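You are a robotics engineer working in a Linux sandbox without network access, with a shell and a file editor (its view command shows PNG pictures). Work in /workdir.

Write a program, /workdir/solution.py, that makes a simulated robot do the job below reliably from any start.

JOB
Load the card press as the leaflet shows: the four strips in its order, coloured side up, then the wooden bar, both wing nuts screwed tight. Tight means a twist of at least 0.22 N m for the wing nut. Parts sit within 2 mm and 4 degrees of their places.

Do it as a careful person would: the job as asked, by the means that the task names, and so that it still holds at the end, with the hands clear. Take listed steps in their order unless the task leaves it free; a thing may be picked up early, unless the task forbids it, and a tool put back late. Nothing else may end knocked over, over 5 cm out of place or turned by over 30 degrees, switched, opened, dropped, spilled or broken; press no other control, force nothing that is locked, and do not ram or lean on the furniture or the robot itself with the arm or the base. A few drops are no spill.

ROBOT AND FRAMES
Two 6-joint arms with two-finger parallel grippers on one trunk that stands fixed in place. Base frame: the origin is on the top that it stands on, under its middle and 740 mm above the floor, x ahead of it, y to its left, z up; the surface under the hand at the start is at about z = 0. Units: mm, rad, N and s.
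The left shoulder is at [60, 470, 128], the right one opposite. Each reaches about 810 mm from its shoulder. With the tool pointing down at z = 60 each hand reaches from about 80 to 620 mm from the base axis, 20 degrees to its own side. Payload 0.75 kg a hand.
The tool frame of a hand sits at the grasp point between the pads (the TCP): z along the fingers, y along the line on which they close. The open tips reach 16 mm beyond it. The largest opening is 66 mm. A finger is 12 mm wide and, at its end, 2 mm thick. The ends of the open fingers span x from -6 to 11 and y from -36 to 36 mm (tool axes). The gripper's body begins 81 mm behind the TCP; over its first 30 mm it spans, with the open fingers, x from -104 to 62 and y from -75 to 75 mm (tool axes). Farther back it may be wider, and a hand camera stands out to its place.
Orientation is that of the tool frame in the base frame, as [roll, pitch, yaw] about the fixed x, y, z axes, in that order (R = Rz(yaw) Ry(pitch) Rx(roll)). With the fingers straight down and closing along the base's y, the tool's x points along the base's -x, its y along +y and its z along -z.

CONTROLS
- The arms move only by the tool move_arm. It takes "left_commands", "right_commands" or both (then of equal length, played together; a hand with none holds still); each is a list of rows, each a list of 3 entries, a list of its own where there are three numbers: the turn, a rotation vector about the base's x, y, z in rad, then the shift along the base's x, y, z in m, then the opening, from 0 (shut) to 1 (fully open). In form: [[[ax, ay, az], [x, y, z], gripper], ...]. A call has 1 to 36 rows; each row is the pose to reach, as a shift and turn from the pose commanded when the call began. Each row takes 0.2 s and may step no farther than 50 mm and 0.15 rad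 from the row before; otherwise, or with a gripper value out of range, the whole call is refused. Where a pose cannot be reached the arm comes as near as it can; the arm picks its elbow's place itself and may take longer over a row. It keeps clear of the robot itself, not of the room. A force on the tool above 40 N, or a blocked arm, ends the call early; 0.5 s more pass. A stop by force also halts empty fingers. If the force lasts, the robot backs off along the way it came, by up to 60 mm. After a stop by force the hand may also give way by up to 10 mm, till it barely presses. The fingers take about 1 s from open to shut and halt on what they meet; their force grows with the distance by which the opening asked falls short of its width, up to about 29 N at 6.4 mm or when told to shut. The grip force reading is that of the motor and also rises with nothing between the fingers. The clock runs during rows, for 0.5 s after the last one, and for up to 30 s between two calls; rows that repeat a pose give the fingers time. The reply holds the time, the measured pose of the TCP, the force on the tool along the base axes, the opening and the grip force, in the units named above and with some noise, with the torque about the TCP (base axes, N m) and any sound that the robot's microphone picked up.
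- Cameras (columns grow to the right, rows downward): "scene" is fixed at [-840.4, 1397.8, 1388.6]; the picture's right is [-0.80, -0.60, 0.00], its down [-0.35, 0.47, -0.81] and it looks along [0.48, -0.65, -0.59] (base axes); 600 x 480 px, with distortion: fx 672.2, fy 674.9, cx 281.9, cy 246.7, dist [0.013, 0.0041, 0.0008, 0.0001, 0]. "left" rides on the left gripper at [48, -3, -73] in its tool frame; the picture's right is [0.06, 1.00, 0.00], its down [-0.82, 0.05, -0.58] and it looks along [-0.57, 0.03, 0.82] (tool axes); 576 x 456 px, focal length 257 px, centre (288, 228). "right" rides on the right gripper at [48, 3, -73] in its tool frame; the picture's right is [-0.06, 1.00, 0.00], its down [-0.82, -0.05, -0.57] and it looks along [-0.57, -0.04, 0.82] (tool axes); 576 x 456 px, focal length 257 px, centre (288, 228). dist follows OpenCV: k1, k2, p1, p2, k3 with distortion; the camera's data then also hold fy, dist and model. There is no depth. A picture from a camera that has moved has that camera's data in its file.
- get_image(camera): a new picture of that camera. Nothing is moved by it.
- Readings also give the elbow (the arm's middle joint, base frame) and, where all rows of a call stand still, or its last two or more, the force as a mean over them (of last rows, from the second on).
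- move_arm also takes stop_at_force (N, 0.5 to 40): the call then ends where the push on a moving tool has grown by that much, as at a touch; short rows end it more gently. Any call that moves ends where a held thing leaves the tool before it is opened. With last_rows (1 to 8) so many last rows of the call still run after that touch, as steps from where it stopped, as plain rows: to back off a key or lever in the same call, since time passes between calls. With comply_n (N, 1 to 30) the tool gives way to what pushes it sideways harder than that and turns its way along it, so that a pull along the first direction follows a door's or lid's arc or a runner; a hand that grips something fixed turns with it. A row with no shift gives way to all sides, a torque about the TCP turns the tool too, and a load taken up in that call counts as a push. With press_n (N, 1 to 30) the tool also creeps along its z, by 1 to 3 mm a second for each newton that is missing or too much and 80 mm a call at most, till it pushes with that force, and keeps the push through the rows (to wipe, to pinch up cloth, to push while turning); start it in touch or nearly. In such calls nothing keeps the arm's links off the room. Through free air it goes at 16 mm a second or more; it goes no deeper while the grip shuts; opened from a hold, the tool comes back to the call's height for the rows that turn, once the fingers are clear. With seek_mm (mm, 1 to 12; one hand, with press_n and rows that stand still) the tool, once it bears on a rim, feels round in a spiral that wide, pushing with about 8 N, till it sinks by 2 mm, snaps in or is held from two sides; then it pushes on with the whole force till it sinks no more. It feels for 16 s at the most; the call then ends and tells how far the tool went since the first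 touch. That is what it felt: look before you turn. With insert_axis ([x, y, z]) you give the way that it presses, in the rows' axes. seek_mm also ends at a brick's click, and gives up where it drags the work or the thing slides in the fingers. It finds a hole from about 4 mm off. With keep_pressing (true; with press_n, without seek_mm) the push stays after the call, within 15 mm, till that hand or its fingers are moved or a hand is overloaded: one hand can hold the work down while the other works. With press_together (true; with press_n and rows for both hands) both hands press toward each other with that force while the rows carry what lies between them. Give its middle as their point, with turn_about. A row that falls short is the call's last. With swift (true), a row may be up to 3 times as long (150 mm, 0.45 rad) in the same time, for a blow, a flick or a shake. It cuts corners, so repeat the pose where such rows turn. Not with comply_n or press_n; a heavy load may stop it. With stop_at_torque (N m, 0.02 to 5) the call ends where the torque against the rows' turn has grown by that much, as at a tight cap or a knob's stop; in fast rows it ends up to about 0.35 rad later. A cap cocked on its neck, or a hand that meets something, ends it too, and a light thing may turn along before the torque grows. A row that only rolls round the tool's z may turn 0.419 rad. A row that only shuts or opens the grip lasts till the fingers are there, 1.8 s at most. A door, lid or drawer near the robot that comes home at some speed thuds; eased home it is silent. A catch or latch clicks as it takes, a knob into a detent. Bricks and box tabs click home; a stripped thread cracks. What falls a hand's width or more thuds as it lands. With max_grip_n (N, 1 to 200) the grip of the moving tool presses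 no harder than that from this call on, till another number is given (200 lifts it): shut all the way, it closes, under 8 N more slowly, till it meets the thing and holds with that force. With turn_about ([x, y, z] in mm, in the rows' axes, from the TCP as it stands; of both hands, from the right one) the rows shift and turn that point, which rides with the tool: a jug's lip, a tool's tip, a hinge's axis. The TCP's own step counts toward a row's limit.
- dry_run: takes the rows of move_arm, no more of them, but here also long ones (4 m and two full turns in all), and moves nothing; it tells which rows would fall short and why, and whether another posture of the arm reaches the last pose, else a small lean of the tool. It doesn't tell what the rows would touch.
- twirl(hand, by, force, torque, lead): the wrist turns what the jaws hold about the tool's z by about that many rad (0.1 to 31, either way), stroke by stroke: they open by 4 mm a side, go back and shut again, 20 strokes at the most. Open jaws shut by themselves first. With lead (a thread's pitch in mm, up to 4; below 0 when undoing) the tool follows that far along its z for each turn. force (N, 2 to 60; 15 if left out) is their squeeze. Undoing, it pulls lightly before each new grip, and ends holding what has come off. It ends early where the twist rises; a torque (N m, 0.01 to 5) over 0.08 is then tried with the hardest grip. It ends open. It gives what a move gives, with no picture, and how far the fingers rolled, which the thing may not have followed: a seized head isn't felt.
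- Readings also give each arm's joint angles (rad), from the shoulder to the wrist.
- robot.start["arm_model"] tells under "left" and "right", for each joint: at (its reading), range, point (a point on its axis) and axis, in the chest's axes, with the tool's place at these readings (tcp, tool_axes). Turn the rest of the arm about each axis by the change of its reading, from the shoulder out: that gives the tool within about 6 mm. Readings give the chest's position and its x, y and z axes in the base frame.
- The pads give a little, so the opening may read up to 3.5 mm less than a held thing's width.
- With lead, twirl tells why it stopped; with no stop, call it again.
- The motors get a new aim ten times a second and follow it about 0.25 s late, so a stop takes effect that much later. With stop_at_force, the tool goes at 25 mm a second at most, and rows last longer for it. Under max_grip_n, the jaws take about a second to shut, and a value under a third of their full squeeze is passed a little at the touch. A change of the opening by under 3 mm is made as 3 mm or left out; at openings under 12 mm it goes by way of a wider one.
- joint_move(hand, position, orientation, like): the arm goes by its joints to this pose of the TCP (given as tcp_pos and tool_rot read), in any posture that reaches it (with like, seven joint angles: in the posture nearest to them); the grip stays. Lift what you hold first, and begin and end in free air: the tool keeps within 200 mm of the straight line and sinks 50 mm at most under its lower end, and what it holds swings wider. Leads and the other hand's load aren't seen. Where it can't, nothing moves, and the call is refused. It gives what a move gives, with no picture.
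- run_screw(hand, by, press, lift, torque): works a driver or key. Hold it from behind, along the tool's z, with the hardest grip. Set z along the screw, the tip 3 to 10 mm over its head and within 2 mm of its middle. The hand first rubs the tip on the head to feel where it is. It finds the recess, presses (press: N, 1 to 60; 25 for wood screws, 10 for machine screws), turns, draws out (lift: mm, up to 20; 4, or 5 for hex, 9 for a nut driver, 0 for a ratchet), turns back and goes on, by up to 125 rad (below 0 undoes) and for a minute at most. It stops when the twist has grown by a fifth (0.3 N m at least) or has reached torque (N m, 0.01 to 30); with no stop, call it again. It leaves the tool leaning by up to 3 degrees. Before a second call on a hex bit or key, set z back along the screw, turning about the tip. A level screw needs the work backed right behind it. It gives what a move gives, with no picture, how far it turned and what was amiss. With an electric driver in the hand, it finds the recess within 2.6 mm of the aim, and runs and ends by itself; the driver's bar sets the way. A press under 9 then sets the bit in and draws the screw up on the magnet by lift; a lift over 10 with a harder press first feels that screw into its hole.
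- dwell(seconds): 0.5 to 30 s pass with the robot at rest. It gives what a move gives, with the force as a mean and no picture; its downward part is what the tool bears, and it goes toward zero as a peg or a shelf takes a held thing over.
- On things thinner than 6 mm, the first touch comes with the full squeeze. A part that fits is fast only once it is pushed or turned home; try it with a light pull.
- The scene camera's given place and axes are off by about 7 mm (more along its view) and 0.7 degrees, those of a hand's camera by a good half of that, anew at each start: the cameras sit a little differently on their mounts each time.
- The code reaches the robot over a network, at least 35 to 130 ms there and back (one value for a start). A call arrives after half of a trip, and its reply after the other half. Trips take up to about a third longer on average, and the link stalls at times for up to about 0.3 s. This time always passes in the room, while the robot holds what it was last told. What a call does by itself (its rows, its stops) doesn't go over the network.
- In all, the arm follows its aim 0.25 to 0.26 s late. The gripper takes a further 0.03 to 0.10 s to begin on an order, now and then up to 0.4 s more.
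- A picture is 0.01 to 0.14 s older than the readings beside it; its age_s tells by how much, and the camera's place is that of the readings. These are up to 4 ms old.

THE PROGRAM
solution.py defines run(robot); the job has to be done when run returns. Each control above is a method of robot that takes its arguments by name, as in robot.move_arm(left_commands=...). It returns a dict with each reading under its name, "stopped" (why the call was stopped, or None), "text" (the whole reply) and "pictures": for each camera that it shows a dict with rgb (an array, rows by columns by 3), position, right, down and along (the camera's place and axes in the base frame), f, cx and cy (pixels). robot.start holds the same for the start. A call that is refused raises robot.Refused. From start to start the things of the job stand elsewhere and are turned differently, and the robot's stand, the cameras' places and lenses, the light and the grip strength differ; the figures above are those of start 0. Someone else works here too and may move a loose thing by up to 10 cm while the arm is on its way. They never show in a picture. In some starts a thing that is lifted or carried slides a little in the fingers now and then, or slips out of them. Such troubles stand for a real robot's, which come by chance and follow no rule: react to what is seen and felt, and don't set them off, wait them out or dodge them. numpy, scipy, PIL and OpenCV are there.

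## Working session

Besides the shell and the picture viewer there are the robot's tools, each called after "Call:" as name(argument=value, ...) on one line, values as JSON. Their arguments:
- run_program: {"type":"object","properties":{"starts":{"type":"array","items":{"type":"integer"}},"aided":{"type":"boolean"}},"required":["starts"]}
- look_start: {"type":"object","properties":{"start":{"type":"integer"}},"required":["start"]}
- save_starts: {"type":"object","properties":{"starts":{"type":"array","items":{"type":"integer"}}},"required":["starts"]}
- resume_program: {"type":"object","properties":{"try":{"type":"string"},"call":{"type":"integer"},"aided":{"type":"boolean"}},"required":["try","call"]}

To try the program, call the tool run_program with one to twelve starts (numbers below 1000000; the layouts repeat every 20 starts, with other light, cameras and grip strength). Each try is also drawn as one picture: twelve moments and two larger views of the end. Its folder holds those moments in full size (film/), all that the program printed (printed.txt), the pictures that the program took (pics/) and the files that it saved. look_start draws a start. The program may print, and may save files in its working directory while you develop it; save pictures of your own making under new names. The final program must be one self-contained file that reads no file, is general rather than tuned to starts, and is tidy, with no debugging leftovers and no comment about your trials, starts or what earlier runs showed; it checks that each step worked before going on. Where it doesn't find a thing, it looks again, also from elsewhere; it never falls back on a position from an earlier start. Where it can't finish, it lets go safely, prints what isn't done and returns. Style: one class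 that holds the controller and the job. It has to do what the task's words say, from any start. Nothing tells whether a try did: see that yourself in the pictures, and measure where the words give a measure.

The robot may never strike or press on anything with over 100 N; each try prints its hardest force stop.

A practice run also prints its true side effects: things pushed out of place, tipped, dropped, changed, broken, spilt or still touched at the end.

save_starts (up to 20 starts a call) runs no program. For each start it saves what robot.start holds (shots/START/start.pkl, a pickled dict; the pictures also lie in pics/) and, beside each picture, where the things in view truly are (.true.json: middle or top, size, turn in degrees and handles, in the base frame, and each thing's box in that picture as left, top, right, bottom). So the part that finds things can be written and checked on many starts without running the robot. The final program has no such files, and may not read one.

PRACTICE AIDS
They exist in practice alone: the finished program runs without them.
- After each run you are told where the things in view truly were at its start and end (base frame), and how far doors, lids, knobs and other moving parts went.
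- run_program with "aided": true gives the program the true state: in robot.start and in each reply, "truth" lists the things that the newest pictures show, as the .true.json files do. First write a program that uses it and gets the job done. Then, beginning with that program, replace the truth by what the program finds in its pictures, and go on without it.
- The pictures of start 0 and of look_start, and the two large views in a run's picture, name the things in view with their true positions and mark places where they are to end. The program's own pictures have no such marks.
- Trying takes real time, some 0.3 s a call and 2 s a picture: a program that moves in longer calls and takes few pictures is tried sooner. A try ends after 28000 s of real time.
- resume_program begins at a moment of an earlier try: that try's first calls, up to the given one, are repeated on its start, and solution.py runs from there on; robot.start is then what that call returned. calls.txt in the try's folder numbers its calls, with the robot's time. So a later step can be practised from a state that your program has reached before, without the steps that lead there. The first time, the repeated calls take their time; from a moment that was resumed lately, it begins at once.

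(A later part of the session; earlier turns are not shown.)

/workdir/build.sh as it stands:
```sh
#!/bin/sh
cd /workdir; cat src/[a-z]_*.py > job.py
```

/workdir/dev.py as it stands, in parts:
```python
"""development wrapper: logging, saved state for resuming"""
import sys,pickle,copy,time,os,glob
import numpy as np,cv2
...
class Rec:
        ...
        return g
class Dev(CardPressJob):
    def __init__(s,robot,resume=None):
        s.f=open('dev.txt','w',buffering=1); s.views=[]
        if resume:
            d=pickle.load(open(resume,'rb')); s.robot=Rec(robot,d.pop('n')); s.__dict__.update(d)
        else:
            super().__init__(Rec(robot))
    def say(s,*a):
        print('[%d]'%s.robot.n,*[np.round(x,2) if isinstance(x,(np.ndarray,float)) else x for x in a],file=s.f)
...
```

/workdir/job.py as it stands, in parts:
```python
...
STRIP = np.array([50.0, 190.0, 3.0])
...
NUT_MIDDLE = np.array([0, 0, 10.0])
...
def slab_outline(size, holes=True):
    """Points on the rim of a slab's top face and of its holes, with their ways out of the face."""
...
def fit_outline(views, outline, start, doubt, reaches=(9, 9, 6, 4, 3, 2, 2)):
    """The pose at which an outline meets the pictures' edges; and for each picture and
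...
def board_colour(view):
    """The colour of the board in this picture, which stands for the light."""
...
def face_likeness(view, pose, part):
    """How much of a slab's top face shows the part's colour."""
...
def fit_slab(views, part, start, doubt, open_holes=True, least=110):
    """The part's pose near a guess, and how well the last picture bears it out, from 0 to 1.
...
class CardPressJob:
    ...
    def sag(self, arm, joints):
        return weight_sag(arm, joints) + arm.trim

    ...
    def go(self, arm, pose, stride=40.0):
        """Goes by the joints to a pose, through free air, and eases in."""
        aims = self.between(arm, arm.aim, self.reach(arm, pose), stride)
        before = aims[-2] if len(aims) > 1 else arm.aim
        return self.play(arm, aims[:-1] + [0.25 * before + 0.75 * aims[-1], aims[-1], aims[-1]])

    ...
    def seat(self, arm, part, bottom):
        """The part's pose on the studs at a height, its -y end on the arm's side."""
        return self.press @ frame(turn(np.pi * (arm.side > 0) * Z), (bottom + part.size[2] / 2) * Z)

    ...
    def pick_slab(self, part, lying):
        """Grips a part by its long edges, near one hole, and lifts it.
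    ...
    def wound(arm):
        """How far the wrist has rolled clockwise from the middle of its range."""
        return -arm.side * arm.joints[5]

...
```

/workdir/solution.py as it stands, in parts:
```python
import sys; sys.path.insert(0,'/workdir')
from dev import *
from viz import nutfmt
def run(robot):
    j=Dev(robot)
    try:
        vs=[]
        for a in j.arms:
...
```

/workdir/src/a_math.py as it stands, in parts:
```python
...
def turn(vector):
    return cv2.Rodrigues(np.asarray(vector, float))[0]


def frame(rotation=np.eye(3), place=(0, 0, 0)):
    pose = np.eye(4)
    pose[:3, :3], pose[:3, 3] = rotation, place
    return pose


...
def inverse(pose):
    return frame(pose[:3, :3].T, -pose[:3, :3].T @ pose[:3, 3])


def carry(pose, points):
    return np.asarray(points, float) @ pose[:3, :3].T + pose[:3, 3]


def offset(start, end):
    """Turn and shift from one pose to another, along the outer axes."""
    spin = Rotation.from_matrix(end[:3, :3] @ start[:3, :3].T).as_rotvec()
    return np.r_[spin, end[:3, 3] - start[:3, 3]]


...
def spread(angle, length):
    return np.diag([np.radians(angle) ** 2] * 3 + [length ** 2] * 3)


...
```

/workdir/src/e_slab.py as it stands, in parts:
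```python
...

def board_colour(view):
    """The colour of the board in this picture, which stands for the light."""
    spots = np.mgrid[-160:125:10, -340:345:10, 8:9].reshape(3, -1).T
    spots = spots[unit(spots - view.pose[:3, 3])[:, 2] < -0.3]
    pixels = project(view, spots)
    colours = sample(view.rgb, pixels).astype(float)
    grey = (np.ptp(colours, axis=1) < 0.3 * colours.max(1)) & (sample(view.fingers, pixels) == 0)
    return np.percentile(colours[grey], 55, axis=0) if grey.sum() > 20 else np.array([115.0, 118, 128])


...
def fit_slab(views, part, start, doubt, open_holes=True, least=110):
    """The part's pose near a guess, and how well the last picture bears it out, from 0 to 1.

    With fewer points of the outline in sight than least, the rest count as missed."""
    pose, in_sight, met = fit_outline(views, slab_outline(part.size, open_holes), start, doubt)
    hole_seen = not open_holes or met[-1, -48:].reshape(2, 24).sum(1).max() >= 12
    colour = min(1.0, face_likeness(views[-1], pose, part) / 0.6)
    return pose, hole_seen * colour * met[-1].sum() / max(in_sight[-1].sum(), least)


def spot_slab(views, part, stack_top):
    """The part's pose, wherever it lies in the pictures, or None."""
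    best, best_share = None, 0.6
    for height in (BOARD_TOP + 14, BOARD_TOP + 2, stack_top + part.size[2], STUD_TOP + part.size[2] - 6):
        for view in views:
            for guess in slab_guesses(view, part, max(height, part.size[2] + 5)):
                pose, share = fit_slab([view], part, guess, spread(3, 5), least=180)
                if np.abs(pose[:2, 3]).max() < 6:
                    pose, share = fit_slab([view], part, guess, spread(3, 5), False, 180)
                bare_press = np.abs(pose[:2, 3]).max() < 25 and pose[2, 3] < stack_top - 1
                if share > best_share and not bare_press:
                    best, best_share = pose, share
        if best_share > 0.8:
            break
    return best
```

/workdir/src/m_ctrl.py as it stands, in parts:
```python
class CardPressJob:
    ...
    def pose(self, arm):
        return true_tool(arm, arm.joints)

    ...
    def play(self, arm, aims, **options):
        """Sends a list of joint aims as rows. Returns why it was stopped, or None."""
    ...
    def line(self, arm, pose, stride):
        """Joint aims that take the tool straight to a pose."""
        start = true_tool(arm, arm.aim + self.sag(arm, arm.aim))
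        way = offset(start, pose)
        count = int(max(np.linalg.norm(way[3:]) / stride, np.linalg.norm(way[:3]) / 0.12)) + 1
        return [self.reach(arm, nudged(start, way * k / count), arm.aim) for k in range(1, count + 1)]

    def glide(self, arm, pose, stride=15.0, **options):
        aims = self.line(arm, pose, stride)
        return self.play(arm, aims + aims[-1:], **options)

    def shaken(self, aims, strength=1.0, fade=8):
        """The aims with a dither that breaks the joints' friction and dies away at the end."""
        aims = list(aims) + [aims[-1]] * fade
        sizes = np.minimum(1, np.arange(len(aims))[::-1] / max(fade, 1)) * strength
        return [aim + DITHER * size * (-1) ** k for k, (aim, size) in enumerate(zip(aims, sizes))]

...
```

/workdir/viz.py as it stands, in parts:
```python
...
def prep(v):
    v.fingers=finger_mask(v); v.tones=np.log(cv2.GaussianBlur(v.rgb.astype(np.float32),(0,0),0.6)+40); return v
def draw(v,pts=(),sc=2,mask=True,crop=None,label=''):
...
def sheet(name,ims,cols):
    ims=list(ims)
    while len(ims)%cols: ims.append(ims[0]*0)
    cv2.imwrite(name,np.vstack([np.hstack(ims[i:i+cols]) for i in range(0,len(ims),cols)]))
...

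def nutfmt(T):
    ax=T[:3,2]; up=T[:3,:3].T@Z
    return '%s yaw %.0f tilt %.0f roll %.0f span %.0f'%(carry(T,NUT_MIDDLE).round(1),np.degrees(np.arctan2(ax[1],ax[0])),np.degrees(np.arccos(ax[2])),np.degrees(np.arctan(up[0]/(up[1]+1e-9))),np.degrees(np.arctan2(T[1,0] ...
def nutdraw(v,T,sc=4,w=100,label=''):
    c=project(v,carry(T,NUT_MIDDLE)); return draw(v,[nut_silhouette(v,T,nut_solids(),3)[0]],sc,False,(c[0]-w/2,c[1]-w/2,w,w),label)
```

```bash
cd /workdir; df -h . | tail -1; python3 - <<'E'
s=open('dev.py').read()
a=s.index('class Dev')
s=s[:a]+'''def nutfmt(T):
    ax=T[:3,2]; up=T[:3,:3].T@Z
    return '%s yaw %.0f tilt %.0f roll %.0f span %.0f'%(carry(T,NUT_MIDDLE).round(1),np.degrees(np.arctan2(ax[1],ax[0])),np.degrees(np.arccos(np.clip(ax[2],-1,1))),np.degrees(np.arctan(up[0]/(up[1]+1e-9))),np.degrees(np.arctan2(T[1,0],T[0,0])))
_fit_nut=job.fit_nut
class Dev(CardPressJob):
    def __init__(s,robot,resume=None):
        s.f=open('dev.txt','w',buffering=1); s.views=[]
        if resume:
            d=pickle.load(open(resume,'rb')); s.robot=Rec(robot,d.pop('n')); s.__dict__.update(d)
        else:
            super().__init__(Rec(robot)); s.P=None
        def fit(*a,**k):
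            r=_fit_nut(*a,**k); s.say(' fit_nut %.2f'%r[0],nutfmt(r[1]),'truth',s.near('wing nut',r[1][:3,3])); return r
        job.fit_nut=fit
    def near(s,name,p):
        T=[t for t in (s.robot.truth or []) if name in t['name']]
        if not T or s.P is None: return None
        t=min(T,key=lambda t:np.linalg.norm(np.array(t['centre'])-s.P-p)); return '%s yaw %.0f tilt %.0f z %s'%(np.array(t['centre'])-s.P,t['yaw'],t['tilt'],t['foot_top_z'])
    def say(s,*a):
        print('[%d]'%s.robot.n,*[np.round(x,2) if isinstance(x,(np.ndarray,float)) else x for x in a],file=s.f)
    def mark(s,name=''):
        d={k:v for k,v in s.__dict__.items() if k not in('robot','f','views')}; d['n']=s.robot.n
        d=copy.deepcopy(d)
        for a in d['arms']:
            a.overviews=a.overviews if s.stack_top<66 else []
        pickle.dump(d,open('state_%d.pkl'%s.robot.n,'wb')); s.say('mark',name,'t=',s.robot.last.get('time_s'))
    def look(s,arm):
        n=len(arm.fixes); v=super().look(arm)
        s.views.append(SimpleNamespace(n=s.robot.n,arm=arm.name,truth=s.robot.truth,kind=[f.name for f in traceback.extract_stack()[-5:-1]],**{k:x for k,x in vars(v).items() if k not in('rgb','tones','fingers')}))
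        if s.P is None:
            for t in s.robot.truth or []:
                if t['name']=='card press': s.P=np.array(t['centre'])*[1,1,0]
        if len(arm.fixes)==n: s.say('no fix')
        return v
    def dump(s):
        pickle.dump(s.views,open('views.pkl','wb')); pickle.dump(s.robot.log,open('log.pkl','wb'))
    def show(s,arm,T,tag=''):
        m=offset(T,s.pose(arm)); s.say(tag,'miss',m[3:].round(1),np.degrees(m[:3]).round(1),'F',arm.force,'open',arm.opening,s.robot.last.get(arm.name+'_gripper_force'),s.robot.last.get('stopped') or '')
    def insist(s,step,*a):
        def g(*a):
            s.mark('%s %s'%(step.__name__,getattr(a[0],'name','') if a else ''))
            try: return step(*a)
            except RuntimeError as e: s.say('TROUBLE',e); raise
        return super().insist(g,*a)
    def locate_slab(s,part):
        p=super().locate_slab(part); s.say('located',part.colour,fmt(p)); return p
    def held_slab(s,arm,part,grip,*a):
        g=super().held_slab(arm,part,grip,*a); s.say(' ',arm.name,'holes',carry(s.pose(arm)@g,[[0,-80,-part.size[2]/2],[0,80,-part.size[2]/2]]).round(1).ravel(),'slip',np.degrees(offset(grip,g)[:3]).round(1),offset(grip,g)[3:].round(1),'F',arm.force,arm.opening); return g
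    def stacked(s,arm,part):
        r=super().stacked(arm,part); s.say(part.colour,'stacked',r); return r
    def settle(s,arm,pose,*a,**k):
        n=s.robot.n; m=super().settle(arm,pose,*a,**k); s.say('  settle',s.robot.n-n,m[3:].round(1),np.degrees(m[:3]).round(1)); return m
    def sweep(s,*a):
        super().sweep(*a); s.say('sightings',[x.round() for x in s.sightings])
    def pinch(s,arm,pose,*a):
        super().pinch(arm,pose,*a); s.show(arm,pose,'pinch '+arm.name)
    def plan_setting_down(s,*a):
        t=time.process_time(); r=super().plan_setting_down(*a); s.say('plan',r[0],np.degrees(r[1]),'%.1fs'%(time.process_time()-t)); return r
    def held_nut(s,arm,held):
        h=super().held_nut(arm,held); s.say(' held',h[:3,3],nutfmt(s.pose(arm)@h),'truth',s.near('wing nut',s.pose(arm)[:3,3])); return h
    def start_nut(s,arm,held):
        s.held=held; s.mark('start_nut'); super().start_nut(arm,held); s.say('started',carry(s.pose(arm),held[:3,3]),'F',arm.force); s.mark('screw')
    def roll(s,arm,by,*a,**k):
        r=super().roll(arm,by,*a,**k)
        if by>0: s.say('  roll %.2f wound %.2f'%(by,s.wound(arm)),'T',arm.torque,'F',arm.force,'at',s.pose(arm)[:3,3].round(1),arm.opening)
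        return r
    def allowed(s,arm,poses):
        r=super().allowed(arm,poses)
        if not r: s.say('not allowed',s.robot.last['text'][:200])
        return r
    def act(s,c,**k):
        r=super().act(c,**k)
        std=('time_s','left_','right_','chest','joints allow','truth')
        extra=[l for l in r['text'].split('\\n') if l.strip() and not l.startswith(std) and 'joints allow' not in l]
        if extra: s.say('TEXT',extra)
        return r
def fmt(T): return str(T[:3,3].round(1))+str(np.degrees(offset(np.eye(4),T)[:3]).round(1))
'''
s=s.replace('import sys,pickle','import traceback,sys,pickle')
open('dev.py','w').write(s)
open('viz.py','a').write('''
def load(run,sel=None):
    import glob
    d=glob.glob('/workdir/runs/%s'%run)[0]
    V=[v for v in pickle.load(open(d+'/views.pkl','rb')) if sel is None or sel(v)]
    for v in V:
        v.rgb=cv2.imread(d+'/pics/%03d_%s.png'%(v.n,v.arm))[...,::-1].copy(); prep(v)
    return V
''')
open('full.py','w').write('''import sys; sys.path.insert(0,'/workdir')
from dev import *
def run(robot):
    j=Dev(robot)
    try: j.run(); j.say('END',j.robot.last.get('time_s'))
    finally: j.dump()
''')
E
cp full.py solution.py
```

```text
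/dev/vda        252G  4.6G   77G   6% /
```

Call:
run_program(starts=[17,10], aided=true)

```text
start 17: the program ran to its end; ended at 647 s after 325 calls; force stops 0; side effects: none; picture: runs/023_start17/film.png
truly, at the start (base frame, mm): card strip middle [324.0, -145.0, 20.0], turned -90.0 degrees; card strip middle [414.0, 335.0, 20.0], turned -90.0 degrees; card strip middle [324.0, 335.0, 20.0], turned -90.0 degrees; card strip middle [414.0, -145.0, 20.0], turned -90.0 degrees; press bar middle [140.0, 250.0, 15.0], turned 180.0 degrees; wing nut middle [199.0, -163.0, 16.0], turned -84.0 degrees; wing nut middle [249.0, -250.0, 16.0], turned 45.0 degrees; card press middle [339.0, 95.0, 43.0], turned -90.0 degrees; press board middle [319.0, 95.0, 9.0], turned -90.0 degrees; leaflet middle [595.0, 96.0, 133.0], turned -91.0 degrees
truly, at the end (base frame, mm): card strip middle [339.0, 94.0, 38.0], turned -90.0 degrees; card strip middle [340.0, 94.0, 41.0], turned -90.0 degrees; card strip middle [340.0, 94.0, 44.0], turned -90.0 degrees; card strip middle [422.0, -142.0, 20.0], turned -93.0 degrees; press bar middle [139.0, 250.0, 15.0], turned 180.0 degrees; wing nut middle [199.0, -160.0, 16.0], turned -84.0 degrees; wing nut middle [250.0, -248.0, 16.0], turned 45.0 degrees; card press middle [339.0, 95.0, 43.0], turned -90.0 degrees; press board middle [319.0, 95.0, 9.0], turned -90.0 degrees
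Trying again: the black strip lies askew in the fingers
Trying again: the black strip lies askew in the fingers
Trying again: the black strip lies askew in the fingers
Trying again: the black strip lies askew in the fingers
Trying again: the black strip lies askew in the fingers
Trying again: the black strip lies askew in the fingers
Trying again: the black strip lies askew in the fingers
Gave up, as the black strip lies askew in the fingers. Not done: the black strip, the bar, the right wing nut, the left wing nut.

start 10: the program ran to its end; ended at 459 s after 247 calls; force stops 0; side effects: none; picture: runs/023_start10/film.png
truly, at the start (base frame, mm): card strip middle [224.0, -245.0, 20.0], turned -90.0 degrees; card strip middle [314.0, 235.0, 20.0], turned -90.0 degrees; card strip middle [224.0, 235.0, 20.0], turned -90.0 degrees; card strip middle [314.0, -245.0, 20.0], turned -90.0 degrees; press bar middle [119.0, 253.0, 17.0], turned -79.0 degrees; wing nut middle [81.0, 122.0, 16.0], turned -2.0 degrees; wing nut middle [156.0, -368.0, 8.0], turned -166.0 degrees; leaflet middle [491.0, -2.0, 133.0], turned -91.0 degrees; card press middle [239.0, -5.0, 43.0], turned -90.0 degrees; press board middle [219.0, -5.0, 9.0], turned -90.0 degrees
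truly, at the end (base frame, mm): card strip middle [239.0, -4.0, 38.0], turned -90.0 degrees; card strip middle [315.0, 227.0, 20.0], turned -86.0 degrees; card strip middle [224.0, 235.0, 20.0], turned -90.0 degrees; card strip middle [314.0, -245.0, 20.0], turned -90.0 degrees; press bar middle [119.0, 253.0, 17.0], turned -79.0 degrees; wing nut middle [84.0, 122.0, 16.0], turned -2.0 degrees; wing nut middle [156.0, -368.0, 8.0], turned -166.0 degrees
Trying again: the white strip lies askew in the fingers
Trying again: the white strip lies askew in the fingers
Trying again: the white strip lies askew in the fingers
Trying again: the white strip lies askew in the fingers
Trying again: the white strip lies askew in the fingers
Trying again: the white strip lies askew in the fingers
Trying again: the white strip lies askew in the fingers
Gave up, as the white strip lies askew in the fingers. Not done: the white strip, the blue strip, the black strip, the bar, the right wing nut, the left wing nut.
```

```bash
cd /workdir; cut -c1-200 runs/023_start17/dev.txt | head -75; echo; cut -c1-200 runs/023_start10/dev.txt | head -40
```

```text
[51] mark load_slab the red strip t= None
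[51] located red [ -15.4 -239.9   21.2][ 0.1 -1.  -0. ]
[57]   settle 2 [ 0.  -0.5  0.7] [0.2 0.1 0.1]
[59]   settle 1 [ 0.1 -0.5 -0.7] [-0.   0.2 -0.2]
[62]   right holes [ -16.6 -321.3   88.6  -18.5 -161.3   87.5] slip [ 0.2 -0.4 -0.4] [ 0.4 -0.8  0.2] F [-0.4 -1.3 -1.8] 49.5
[64]   right holes [  1.2 -82.5  94.   -0.5  77.5  94.4] slip [ 0.  0. -0.] [-0.1  0.1  0.2] F [-2.  -5.4 -1.6] 49.5
[67]   settle 3 [ 0.8 -1.7  1.3] [-0.1 -0.2 -0.1]
[69]   right holes [ -0.1 -80.9  69.    0.3  79.1  70.3] slip [ 0.4 -0.1 -0.1] [-0.1  0.  -0.3] F [3.1 4.1 0.4] 49.5
[71]   right holes [ -0.7 -80.8  45.8  -0.6  79.2  45.4] slip [-0.7  0.7  0.1] [0.2 0.  0.5] F [0.5 1.  0.4] 49.5
[73]   right holes [ -0.4 -81.3  38.9  -0.4  78.7  39. ] slip [-0.   0.1 -0. ] [0.  0.  0.1] F [ 2.6  3.3 -1.1] 49.5
[76] red stacked True
[76] mark load_slab the white strip t= None
[76] located white [ 74.9 240.1  20.8][ 0.1 -2.2  0. ]
[83]   settle 2 [ 0.   0.5 -0.5] [0.3 0.1 0.3]
[85]   settle 1 [-0.3  0.7 -0.2] [ 0.   0.3 -0. ]
[88]   left holes [ 72.5 321.9  88.3  71.9 161.9  88. ] slip [ 0.3 -0.4 -0.1] [ 1.2 -0.4  0.5] F [ 1.   0.5 -1.9] 49.5
[90]   left holes [ -0.9  81.   97.2  -0.5 -78.7  88.4] slip [-0.3  3.1 -0.1] [0.1 0.2 2.5] F [-1.6  2.9 -0.5] 49.5
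[93]   settle 3 [-0.2 -0.5  1.2] [-0.1 -0.1 -0.1]
[95]   left holes [  0.8  80.2  69.8   0.9 -79.8  71.3] slip [-0.  -0.2 -0. ] [ 0.1  0.  -0.4] F [-1.9  2.3 -0.2] 49.5
[97]   left holes [  1.   80.4  45.4   0.9 -79.6  47.6] slip [-0.7 -0.4  0.1] [-0.  -0.2 -0.2] F [-1.3  0.7  1.9] 49.5
[99]   left holes [  0.4  80.   42.1   0.5 -80.   45.3] slip [ 0.3 -1.   0.1] [-0.1 -0.1 -0.7] F [-0.2 -0.2  0. ] 49.5
[102] white stacked True
[102] mark load_slab the blue strip t= None
[102] located blue [-14.6 239.6  20.5][ 1.1  1.1 -0. ]
[109]   settle 2 [-0.4  0.6 -1.2] [0.1 0.  0. ]
[112]   settle 2 [-0.5  0.6  0.2] [ 0.2  0.2 -0.2]
[115]   left holes [-16.7 319.8  91.5 -17.2 159.8  91.5] slip [-0.2 -0.1 -0.2] [ 0.8 -1.2  0.9] F [ 0.5 -1.3 -2.7] 49.5
[117]   left holes [  1.7  81.2  92.3   1.1 -78.8  92.8] slip [-0.2  0.  -0. ] [ 0.1  0.1 -0.4] F [-2.4  2.3 -0.6] 49.5
[120]   settle 3 [0.1 0.  0.4] [ 0.   0.  -0.1]
[122]   left holes [  0.7  77.6  77.    0.8 -82.4  77.1] slip [ 0.2  0.9 -0. ] [ 0.1 -0.   0.5] F [-1.3  2.5  9.3] 49.5
[124]   left holes [  0.1  78.3  90.8  -0.3 -81.6  90.2] slip [-0.2 -0.3 -0. ] [-0.   0.  -0.2] F [ 0.4  0.1 -1.5] 49.5
[127]   settle 3 [ 0.1 -0.1  0.2] [-0.1 -0.   0. ]
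[129]   left holes [  0.7  78.7  76.9   1.  -81.3  76.9] slip [-0.2  0.9 -0.1] [0.3 0.1 0.1] F [-3.   4.   6.6] 49.5
[131]   left holes [ -0.5  80.6  92.   -0.8 -79.4  90.1] slip [-0.2 -0.1 -0. ] [-0.  0.  0.] F [ 0.1 -0.4 -1. ] 49.5
[134]   settle 3 [ 0.3  0.2 -1.1] [ 0.  0. -0.]
[136]   left holes [  0.5  76.6  76.9   0.7 -83.4  76.8] slip [ 0.2  1.  -0.1] [0.2 0.1 0.4] F [-0.1  1.1  9.9] 49.5
[138]   left holes [ -1.1  77.5  90.1  -1.4 -82.5  89.7] slip [-0.2 -0.6  0. ] [-0.1 -0.  -0.5] F [ 0.3 -0.4 -1.2] 49.5
[139]   settle 1 [ 0.  -0.1  0.5] [0.1 0.1 0.2]
[141]   left holes [  0.9  79.8  76.1   1.1 -80.2  76.2] slip [-0.3  0.3  0. ] [ 0.1 -0.1 -0. ] F [-1.6  3.7  9.2] 49.5
[143]   left holes [ -0.3  80.8  90.   -0.1 -79.1  87.9] slip [ 0.1 -0.   0. ] [-0.  0. -0.] F [-0.2 -0.2 -2.1] 49.5
[145]   settle 2 [-0.6 -0.1  0.3] [0.  0.1 0.3]
[147]   left holes [  2.   76.6  76.9   2.3 -83.4  76.8] slip [-0.   1.1  0.1] [ 0.2 -0.2  0.3] F [0.3 1.2 8.9] 49.5
[149]   left holes [  1.6  77.4  90.1   1.9 -82.6  89.5] slip [ 0.3 -0.6 -0.1] [-0.1  0.1 -0.6] F [ 0.6 -0.5 -2.4] 49.5
[152]   settle 3 [-0.9  0.8  0.7] [-0.1 -0.1 -0.1]
[154]   left holes [ -0.1  80.3  70.9  -0.3 -79.7  71.7] slip [-0.2  0.1  0. ] [ 0.  -0.   0.2] F [-1.7  1.5 -0.3] 49.5
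[156]   left holes [  1.   80.4  48.8   0.7 -79.6  49.6] slip [ 0.3 -0.   0.1] [-0.1 -0.2  0.4] F [-1.2  1.4 -0.2] 49.5
[158]   left holes [  0.6  80.3  46.9   1.  -79.7  47.6] slip [0.1 0.  0. ] [ 0.1  0.  -0.2] F [0.4 0.3 0. ] 49.5
[161] blue stacked True
[161] mark load_slab the black strip t= None
[161] located black [  75.1 -240.    19.1][0.  0.2 0. ]
[169]   settle 2 [ 1.   0.6 -0.1] [ 0.3 -0.2 -0.1]
[171]   settle 1 [ 0.7  0.3 -0. ] [-0.1 -0.  -0.1]
[174] TROUBLE the black strip lies askew in the fingers
[178]   settle 2 [2.9 1.2 1.6] [ 0.1 -0.5 -0.1]
[181] mark load_slab the black strip t= 381.2
[185] located black [  75.4 -239.9   19.4][-0.4 -0.3  0. ]
[189]   settle 1 [ 0.8  0.8 -0.1] [ 0.  -0.1  0. ]
[191]   settle 1 [0.8 0.2 0.4] [ 0.1 -0.2 -0. ]
[194] TROUBLE the black strip lies askew in the fingers
[198]   settle 2 [1.8 0.6 1. ] [ 0.  -0.2 -0.1]
[201] mark load_slab the black strip t= 417.7
[205] located black [  75.9 -240.2   19.3][-0.1 -0.1 -0.6]
[209]   settle 1 [ 0.3  0.9 -1.2] [ 0.2 -0.2  0.1]
[213]   settle 3 [ 0.5  0.5 -0.5] [ 0.1 -0.2 -0. ]
[216] TROUBLE the black strip lies askew in the fingers
[219]   settle 1 [-0.   0.1 -0.4] [-0.2 -0.1  0.1]
[222] mark load_slab the black strip t= 457.4
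[226] located black [  79.  -239.4   19.5][ -0.4   0.4 179. ]
[230]   settle 1 [-0.8 -0.6 -1.2] [-0.1  0.4 -0.1]
[233]   settle 2 [-0.1  0.3  0.6] [ 0.1 -0.1  0. ]
[236] TROUBLE the black strip lies askew in the fingers
[239]   settle 1 [-0.3  1.1 -0.7] [ 0.1  0.1 -0.1]
[242] mark load_slab the black strip t= 493.9
[246] located black [  78.2 -240.8   19.7][-0.4 -0.5 -1.6]
[250]   settle 1 [ 0.3 -1.2  0.7] [ 0. -0. -0.]

[51] mark load_slab the red strip t= None
[51] located red [ -14.7 -239.7   20.7][-0.1  2.4  0.1]
[57]   settle 2 [ 0.5  0.5 -0.1] [ 0.  -0.1  0.1]
[59]   settle 1 [ 0.5 -0.3 -0.5] [-0.   0.1  0.2]
[62]   right holes [ -17.8 -321.    90.6  -17.4 -161.    89.9] slip [ 0.2 -0.4  0.4] [0.1 1.4 1.4] F [ 1.  -0.9 -1.3] 49.4
[64]   right holes [  1.1 -81.   92.5   0.8  79.   92.6] slip [-0.8  0.1  0.1] [-0.1 -0.1  0.1] F [-2.  -3.3 -0.3] 49.4
[67]   settle 3 [-0.1  0.   0.2] [0.1 0.  0.1]
[69]   right holes [ -0.4 -79.8  70.    0.3  80.2  71. ] slip [ 0.8 -0.1  0. ] [-0.2  0.  -0.6] F [ 0.6 -1.2  0. ] 49.4
[71]   right holes [ -1.1 -79.4  40.4  -1.2  80.6  41.6] slip [-0.1  0.  -0.2] [0.5 0.2 0.4] F [-0.4  0.6  0.8] 49.4
[74] red stacked True
[74] mark load_slab the white strip t= None
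[74] located white [ 74.8 239.7  20.9][ 0.4 -1.6  0.1]
[81]   settle 2 [ 0.9 -0.6  0.2] [-0.1  0.   0.1]
[84]   settle 2 [0.  0.7 0.2] [ 0.1  0.  -0.2]
[87]   left holes [ 73.1 321.4  91.4  73.  161.4  91. ] slip [-0.1 -0.3 -0.4] [0.7 0.2 0.1] F [-0.5  0.5 -1.9] 49.4
[89] TROUBLE the white strip lies askew in the fingers
[92]   settle 1 [-0.   0.7  0.3] [ 0.1  0.1 -0. ]
[95] mark load_slab the white strip t= 186.3
[99] located white [ 75.2 239.6  20.8][ 0.7 -1.   0.6]
[103]   settle 1 [-0.6 -0.8 -0.4] [-0.   0.   0.1]
[105]   settle 1 [-0.1 -0.3 -0.3] [-0.1 -0.  -0.2]
[108]   left holes [ 72.7 320.1  90.5  73.9 160.1  90.4] slip [ 0.1 -0.3 -0.2] [0.4 0.2 0.3] F [ 0.1  0.  -2.2] 49.4
[110] TROUBLE the white strip lies askew in the fingers
[113]   settle 1 [0.4 0.8 0.3] [ 0.1 -0.2 -0.1]
[116] mark load_slab the white strip t= 223.3
[120] located white [ 73.  240.4  20.8][ 0.3 -1.4  0.3]
[124]   settle 1 [-0.9  0.5  0.5] [0.1 0.2 0.4]
[127]   settle 2 [ 0.9 -0.1 -0.4] [ 0.  -0.1  0.2]
[130]   left holes [ 70.6 320.8  90.4  73.1 160.8  89.4] slip [ 0.2 -0.2 -0.8] [-0.7  1.2  0.2] F [-0.2 -0.1 -0.9] 49.6
[132] TROUBLE the white strip lies askew in the fingers
[135]   settle 1 [-0.7  0.2  0.4] [-0.1  0.  -0.1]
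[138] mark load_slab the white strip t= 263.2
[142] located white [ 73.2 238.9  20.7][ 0.2 -1.4  1.2]
[146]   settle 1 [ 0.7 -0.   0.5] [-0.1 -0.2  0. ]
[148]   settle 1 [-0.4  0.9 -0.4] [ 0.5  0.3 -0.1]
[151]   left holes [ 69.8 320.2  90.5  72.3 160.3  89.2] slip [ 0.  -0.3 -0.2] [0.2 0.7 0.3] F [-1.  -0.3 -1.9] 49.6
[153] TROUBLE the white strip lies askew in the fingers
[156]   settle 1 [ 0.1 -0.7  0.4] [-0.4 -0.1  0.2]
[159] mark load_slab the white strip t= 300.0
[163] located white [ 72.7 238.   20.8][ 0.3 -1.3  1.6]
```

```bash
cd /workdir; cat > k10.py <<'E'
from viz import *
ims=[]
for run,n,col in (('023_start17',174,'black'),('023_start10',89,'white')):
    V=load(run,lambda v:n-6<=v.n<=n)
    v=V[-1]
    t=[t for t in v.truth if t['name']=='card strip' and t['centre'][2]>70][0]; P=np.array([t for w in pickle.load(open('runs/%s/views.pkl'%run,'rb')) for t in w.truth if t['name']=='card press'][0]['centre'])*[1,1,0]
    T=frame(turn(np.radians(t['yaw']+90)*Z),np.array(t['centre'])-P)
    part=SimpleNamespace(size=STRIP,colour=col)
    pose,ins,met=fit_outline([v],slab_outline(STRIP),T,spread(3,3))
    print(fmt(T),fmt(pose),ins.sum(),met.sum(),met[-1,-48:].reshape(2,24).sum(1),face_likeness(v,pose,part),board_colour(v),fit_slab([v],part,T,spread(3,3))[1])
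    pts=carry(pose,slab_outline(STRIP)[0])
    ims.append(draw(v,[pts[met[0]],pts[ins[0]&~met[0]]],1.5))
sheet('v/l.png',ims,2)
E
python3 k10.py
```

```text
[ WARN:0@0.599] global loadsave.cpp:275 findDecoder imread_('/workdir/runs/023_start17/pics/170_right.png'): can't open/read file: check file path/integrity
Traceback (most recent call last):
  File "/workdir/k10.py", line 4, in <module>
    V=load(run,lambda v:n-6<=v.n<=n)
  File "/workdir/viz.py", line 34, in load
    v.rgb=cv2.imread(d+'/pics/%03d_%s.png'%(v.n,v.arm))[...,::-1].copy(); prep(v)
          ~~~~~~~~~~~~~~~~~~~~~~~~~~~~~~~~~~~~~~~~~~~~~^^^^^^^^^^
TypeError: 'NoneType' object is not subscriptable
```

View /workdir/v/l.png

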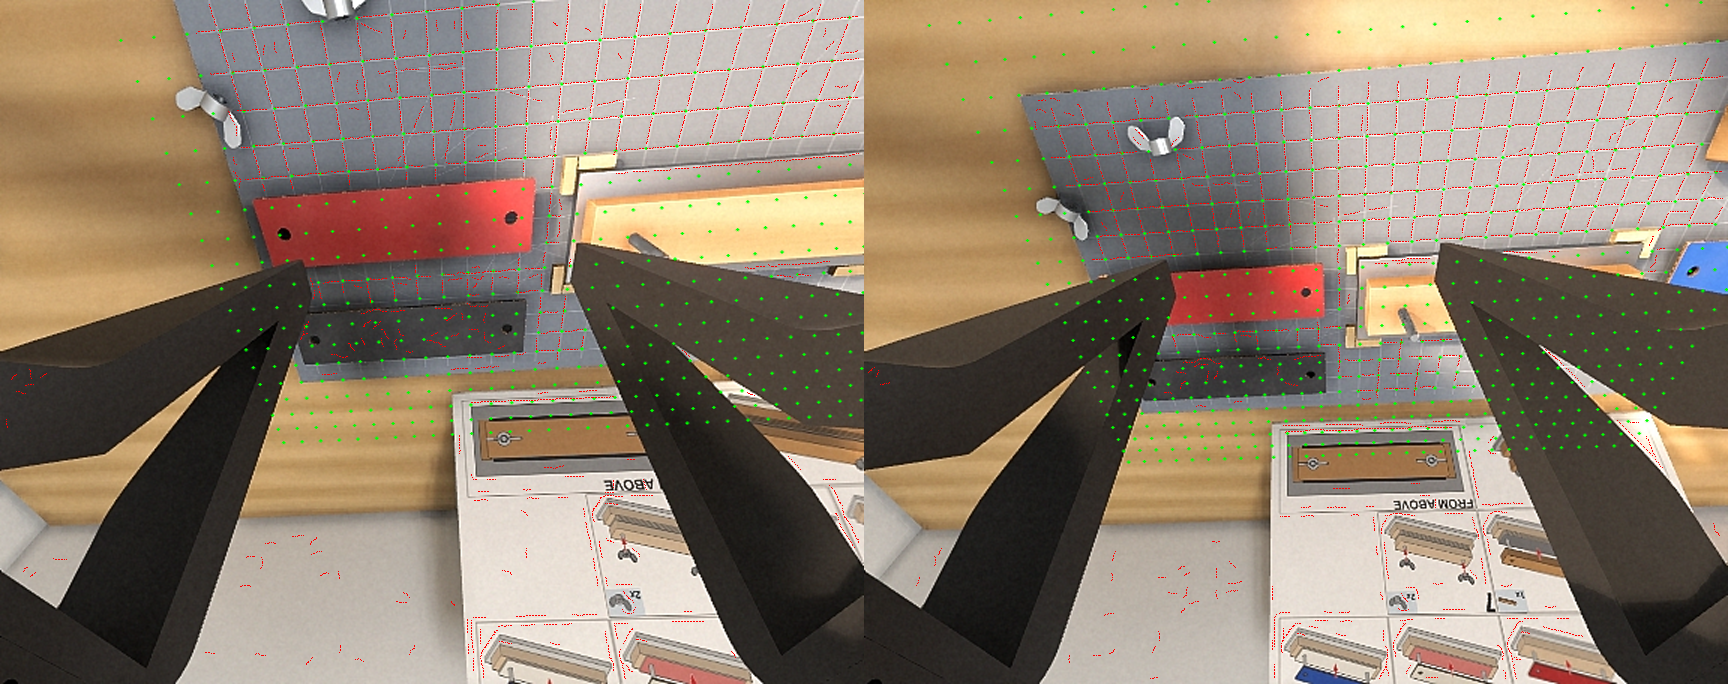

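```bash
cd /workdir; ls runs/023_start17/pics/*.png | xargs -n1 basename | tr '\n' ' '; python3 -c "
import pickle
print([(v.n,v.arm[0]) for v in pickle.load(open('runs/023_start17/views.pkl','rb'))][:60])"; sed -n '50,58p' runs/023_start17/calls.txt | cut -c1-100
```

```text
000_left.png 000_right.png 000_scene.png 004_left.png 006_left.png 008_left.png 011_left.png 013_left.png 016_left.png 018_left.png 021_left.png 023_left.png 027_right.png 030_right.png 032_right.png 034_right.png 037_right.png 040_right.png 042_right.png 045_right.png 047_right.png 050_right.png 052_right.png 054_right.png 058_left.png 061_left.png 063_left.png 069_right.png 073_right.png 078_right.png 080_right.png 087_right.png 090_right.png 092_right.png 095_right.png 102_left.png 105_left.png 110_left.png 112_left.png 119_left.png 121_left.png 123_left.png 126_left.png 132_left.png 136_left.png 142_left.png 144_left.png 150_left.png 152_left.png 158_left.png 161_left.png 167_left.png 169_left.png 172_left.png 174_left.png 179_left.png 181_left.png 187_left.png 189_left.png 191_left.png 195_left.png 201_right.png 205_right.png 209_right.png 221_right.png 224_right.png 226_right.png 231_right.png 243_right.png 246_right.png 248_right.png 255_right.png 265_right.png 268_right.png 271_right.png 276_right.png 287_right.png 290_right.png 292_right.png 297_right.png 308_right.png 311_right.png 313_right.png 317_right.png 328_right.png 331_right.png 334_right.png 341_right.png 353_right.png 356_right.png 358_right.png 362_right.png [(5, 'l'), (7, 'l'), (9, 'l'), (11, 'l'), (13, 'l'), (15, 'l'), (17, 'l'), (19, 'l'), (24, 'r'), (26, 'r'), (28, 'r'), (30, 'r'), (32, 'r'), (34, 'r'), (36, 'r'), (38, 'r'), (40, 'r'), (42, 'r'), (44, 'r'), (47, 'l'), (49, 'l'), (51, 'l'), (55, 'r'), (58, 'r'), (62, 'r'), (64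, 'r'), (69, 'r'), (71, 'r'), (73, 'r'), (76, 'r'), (81, 'l'), (84, 'l'), (88, 'l'), (90, 'l'), (95, 'l'), (97, 'l'), (99, 'l'), (102, 'l'), (107, 'l'), (110, 'l'), (115, 'l'), (117, 'l'), (122, 'l'), (124, 'l'), (129, 'l'), (131, 'l'), (136, 'l'), (138, 'l'), (141, 'l'), (143, 'l'), (147, 'l'), (149, 'l'), (154, 'l'), (156, 'l'), (158, 'l'), (161, 'l'), (167, 'r'), (170, 'r'), (174, 'r'), (185, 'r')]
50 84.6 s move_arm
51 84.7 s get_image
52 89.9 s dry_run
53 92.9 s move_arm
54 96.6 s move_arm
55 96.7 s get_image
56 101.0 s move_arm
57 104.2 s move_arm
58 104.3 s get_image
```

```bash
cd /workdir; python3 - <<'E'
s=open('viz.py').read()
s=s[:s.index('def load')]+'''def load(run,sel=None):
    import glob,os
    d=glob.glob('/workdir/runs/%s'%run)[0]
    V=pickle.load(open(d+'/views.pkl','rb'))
    F=sorted([f for f in glob.glob(d+'/pics/*.png') if not os.path.basename(f).startswith('000')],key=lambda f:int(os.path.basename(f).split('_')[0]))
    N=[l[0] for l in pickle.load(open(d+'/log.pkl','rb')) if l[1]=='get_image']
    F=dict(zip(N[::-1],F[::-1]))
    P=[np.array(t['centre'])*[1,1,0] for w in V for t in w.truth or [] if t['name']=='card press'][:1]
    V=[v for v in V if sel is None or sel(v)]
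    for v in V:
        v.rgb=cv2.imread(F[v.n])[...,::-1].copy(); prep(v); v.P=P[0] if P else None
    return V
'''
open('viz.py','w').write(s)
E
python3 k10.py
```

```text
[  72. -240.   91.][0. 0. 0.] [  71.65 -239.97   90.54][-0.24  1.36  0.51] 185 177 [19 22] 0.177790050728195 [91. 91. 92.] 0.28350305386387853
[-2. -1. 97.][0. 0. 0.] [-1.57 -0.59 96.8 ][-0.42  0.   -0.03] 191 179 [18 24] 0.4222131545188202 [127. 122. 128.] 0.659477789344405
```

View /workdir/v/l.png

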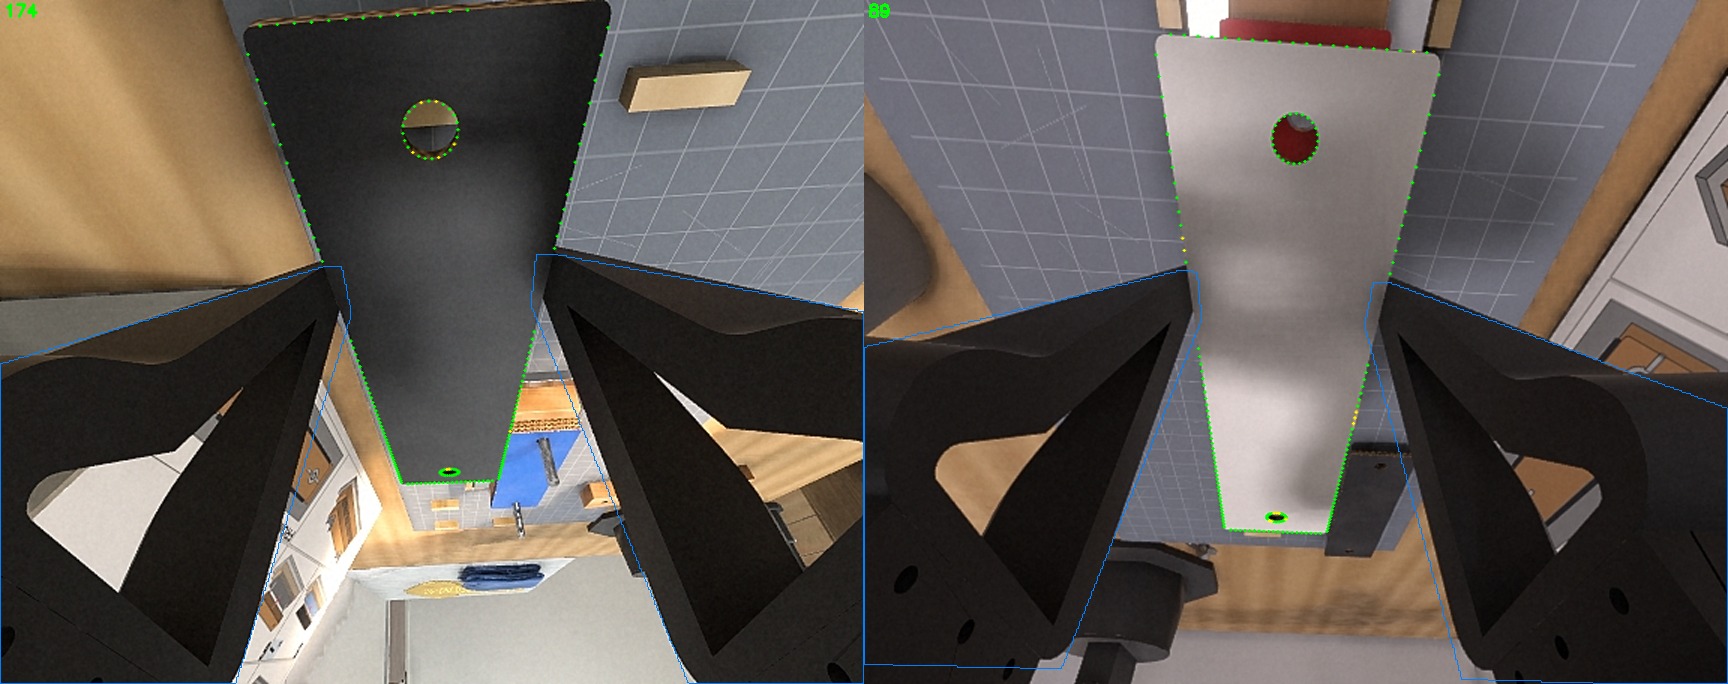

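```bash
cd /workdir; python3 - <<'E'
def sub(f,a,b,n=1):
    s=open('src/'+f).read(); assert a in s,(f,a); open('src/'+f,'w').write(s.replace(a,b) if n==0 else s.replace(a,b,n))
sub('e_slab.py',"""    colour = min(1.0, face_likeness(views[-1], pose, part) / 0.6)
    return pose, hole_seen * colour * met""","""    return pose, hole_seen * met""")
sub('e_slab.py',"""                bare_press =""","""                share *= min(1.0, 0.4 + 0.7 * face_likeness(view, pose, part))
                bare_press =""")
sub('e_slab.py','''def board_colour(view):
    """The colour of the board in this picture, which stands for the light."""
    spots = np.mgrid[-160:125:10, -340:345:10, 8:9].reshape(3, -1).T
''','''def board_colour(view):
    """The colour of the board in this picture, which stands for the light."""
    spots = np.mgrid[-160:125:10, -340:345:10, 8:9].reshape(3, -1).T
''')
E
./build.sh; cat > solution.py <<'E'
import sys; sys.path.insert(0,'/workdir')
from dev import *
def run(robot):
    j=Dev(robot,'/workdir/runs/023_start17/state_102.pkl')
    try:
        part=SimpleNamespace(name='blue',colour='blue',size=STRIP,squeeze=9,sought=False)
        arm,grip=j.pick_slab(part,j.locate_slab(part)); grip=j.held_slab(arm,part,grip)
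        H=lambda b:j.seat(arm,part,b)@inverse(grip)
        j.go(arm,H(110),25.); j.mark()
        for st in (1.0,1.6,2.2):
            for k in range(3):
                j.glide(arm,H(112),5.); j.settle(arm,H(100),0.8,3)
                j.play(arm,j.shaken(j.line(arm,H(95),0.7),st,fade=0)+[]); j.show(arm,H(95),'raw %.1f'%st); j.say((arm.joints-arm.aim-j.sag(arm,arm.aim))*1000)
                j.play(arm,j.shaken(j.line(arm,H(90),0.7),st,fade=6)); j.show(arm,H(90),'fade %.1f'%st); j.say((arm.joints-arm.aim-j.sag(arm,arm.aim))*1000)
    finally: j.dump()
E
sed -i 's/j.shaken(j.line(arm,H(95),0.7),st,fade=0)+\[\]/j.shaken(j.line(arm,H(95),0.7),st,fade=1)/' solution.py
```

```text
(no output)
```

Call:
resume_program(try="023_start17", call=102, aided=true)

```text
start 17: the program ran to its end; ended at 363 s after 60 calls; force stops 0; side effects: press blue is still touched; picture: runs/024_start17/film.png
truly, at the start (base frame, mm): card strip middle [324.0, -145.0, 20.0], turned -90.0 degrees; card strip middle [414.0, 335.0, 20.0], turned -90.0 degrees; card strip middle [324.0, 335.0, 20.0], turned -90.0 degrees; card strip middle [414.0, -145.0, 20.0], turned -90.0 degrees; press bar middle [140.0, 250.0, 15.0], turned 180.0 degrees; wing nut middle [199.0, -163.0, 16.0], turned -84.0 degrees; wing nut middle [249.0, -250.0, 16.0], turned 45.0 degrees; card press middle [339.0, 95.0, 43.0], turned -90.0 degrees; press board middle [319.0, 95.0, 9.0], turned -90.0 degrees; leaflet middle [595.0, 96.0, 133.0], turned -91.0 degrees
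truly, at the end (base frame, mm): card strip middle [339.0, 94.0, 38.0], turned -90.0 degrees; card strip middle [339.0, 94.0, 41.0], turned -90.0 degrees; card strip middle [338.0, 94.0, 89.0], turned -90.0 degrees; card strip middle [414.0, -145.0, 20.0], turned -90.0 degrees; press bar middle [139.0, 250.0, 15.0], turned 180.0 degrees; wing nut middle [199.0, -160.0, 16.0], turned -84.0 degrees; wing nut middle [250.0, -248.0, 16.0], turned 45.0 degrees; card press middle [339.0, 95.0, 43.0], turned -90.0 degrees; press board middle [319.0, 95.0, 9.0], turned -90.0 degrees; leaflet middle [595.0, 96.0, 133.0], turned -91.0 degrees
```

```bash
cd /workdir; cut -c1-130 runs/024_start17/dev.txt
```

```text
[102] located blue [-14.6 239.6  20.5][ 1.1  1.1 -0. ]
[109]   settle 2 [-1.3  0.3 -1. ] [-0.1 -0.  -0.2]
[111]   settle 1 [-0.  -0.7 -0.1] [ 0.1  0.3 -0. ]
[114]   left holes [-18.9 320.9  90.7 -18.9 160.9  90.4] slip [-0.1 -0.2 -0.2] [ 1.1 -1.5  1. ] F [ 0.7  0.  -1.2] 49.5
[115] mark  t= 229.3
[119]   settle 3 [ 0.   0.4 -0.1] [0.1 0.1 0. ]
[120] raw 1.0 miss [ 1.  -0.5  2.2] [-0.1 -0.3 -0.1] F [ 0.6 -0.7 -0.4] open 49.5 9.4 
[120] [ 0.28 -2.68 -3.66 -2.87  0.2  -0.96]
[121] fade 1.0 miss [ 0.9 -0.4  2.6] [-0.2 -0.3 -0.3] F [ 0.5 -0.4  0.4] open 49.5 9.0 
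[121] [-0.41 -3.93 -3.23 -1.01  0.51 -4.57]
[123]   settle 1 [-0.  -0.1  0. ] [ 0.1  0.1 -0. ]
[124] raw 1.0 miss [ 0.4 -0.5  0.9] [-0.2 -0.1  0.1] F [ 1.6 -1.1  1.1] open 49.5 9.1 
[124] [-0.42 -1.59 -0.84  1.08 -1.95  1.32]
[125] fade 1.0 miss [ 0.7 -0.5  3.6] [-0.2 -0.3  0.1] F [ 0.8 -0.2  0.6] open 49.5 9.2 
[125] [ 0.05 -4.88 -5.48 -1.38  3.91  1.83]
[128]   settle 2 [0.3 0.1 0.3] [ 0.1 -0.   0.1]
[129] raw 1.0 miss [-0.4 -0.8  1. ] [-0.2  0.1  0. ] F [ 0.3 -0.8  0.1] open 49.5 9.8 
[129] [-0.02 -1.23 -1.81  4.35  0.92 -1.07]
[130] fade 1.0 miss [ 1.3 -1.1  2.9] [-0.4 -0.4 -0. ] F [0.8 0.  0.4] open 49.5 8.3 
[130] [-0.33 -4.07 -4.12 -0.36 -1.94 -1.14]
[133]   settle 2 [-0.4  0.1 -0.2] [ 0.1  0.1 -0.2]
[134] raw 1.6 miss [-0.2  0.1  0.8] [-0.1 -0.2  0.2] F [-2.   1.1 -0.2] open 49.5 9.3 
[134] [ 1.14 -3.78  2.76 -1.92 -3.    5.11]
[135] fade 1.6 miss [-1.9 -0.1  2.2] [-0.2  0.   0.2] F [-1.   0.3 -0.6] open 49.5 9.0 
[135] [ 2.33 -7.53  3.33  2.55  1.43  4.49]
[139]   settle 3 [-1.4  1.4 -0.1] [ 0.3  0.3 -0. ]
[140] raw 1.6 miss [-0.3  1.9 -1. ] [ 0.3 -0.2 -0.1] F [-0.7  0.5 -0.4] open 49.5 8.9 
[140] [ 0.18 -3.78  8.44 -5.7  -4.16  0.69]
[141] fade 1.6 miss [-0.2  0.   0.5] [ 0.2  0.1 -0.1] F [-0.2  0.4 -0.6] open 49.5 9.0 
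[141] [ 0.39  1.67 -4.72 -0.58  7.19 -0.87]
[145]   settle 3 [-0.5 -0.7  0.2] [-0.3 -0.1  0.1]
[146] raw 1.6 miss [ 0.2 -2.8 -0. ] [-0.1 -0.1  0. ] F [ 1.4 -1.  -0.6] open 49.5 8.7 
[146] [ 3.85  5.03 -7.58  0.19 -0.87  4.12]
[147] fade 1.6 miss [-0.4  0.9 -0.1] [ 0.1 -0.1  0.1] F [-0.9  1.7 -0.7] open 49.5 9.1 
[147] [ 0.42 -2.48  3.48 -2.6  -0.75  3.38]
[150]   settle 2 [ 0.7  0.3 -0.2] [-0.1 -0.2 -0.1]
[151] raw 2.2 miss [1.4 3.  2.2] [-0.3 -0.4  0.2] F [-1.6  2.  -1.1] open 49.5 8.7 
[151] [ -6.05 -11.84   9.69  -1.93  -6.49  -2.93]
[152] fade 2.2 miss [-0.4  0.2  1.5] [-0.3 -0.3  0. ] F [0.1 0.1 0.5] open 49.5 9.3 
[152] [ 0.67 -7.29  5.42 -0.35 -5.54  0.65]
[154]   settle 1 [-0.1  0.3 -0.1] [0.2 0.  0. ]
[155] raw 2.2 miss [1.7 2.7 2.3] [-0.2 -0.6  0. ] F [-0.8  1.8  0.2] open 49.5 8.9 
[155] [ -4.48 -11.09   8.06  -5.75  -6.34  -2.4 ]
[156] fade 2.2 miss [ 0.4 -0.5 -0.5] [0.1 0.  0.1] F [0.6 0.7 0.3] open 49.5 8.7 
[156] [ 0.61  2.92 -2.9  -1.36  0.68  3.28]
[160]   settle 3 [0.9 0.8 0.4] [ 0.1 -0.  -0.2]
[161] raw 2.2 miss [ 1.8 -2.6 -2.3] [-0.1  0.1  0. ] F [ 1.8 -1.7 -0.3] open 49.5 9.2 
[161] [ -0.23  12.09 -10.05   2.63  -2.34  -1.02]
[162] fade 2.2 miss [-1.1  0.4  0.7] [ 0.1 -0.1  0. ] F [ 0.2  1.2 -0.5] open 49.5 9.0 
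[162] [ 2.43 -4.35  3.65 -2.81  0.04  3.49]
```

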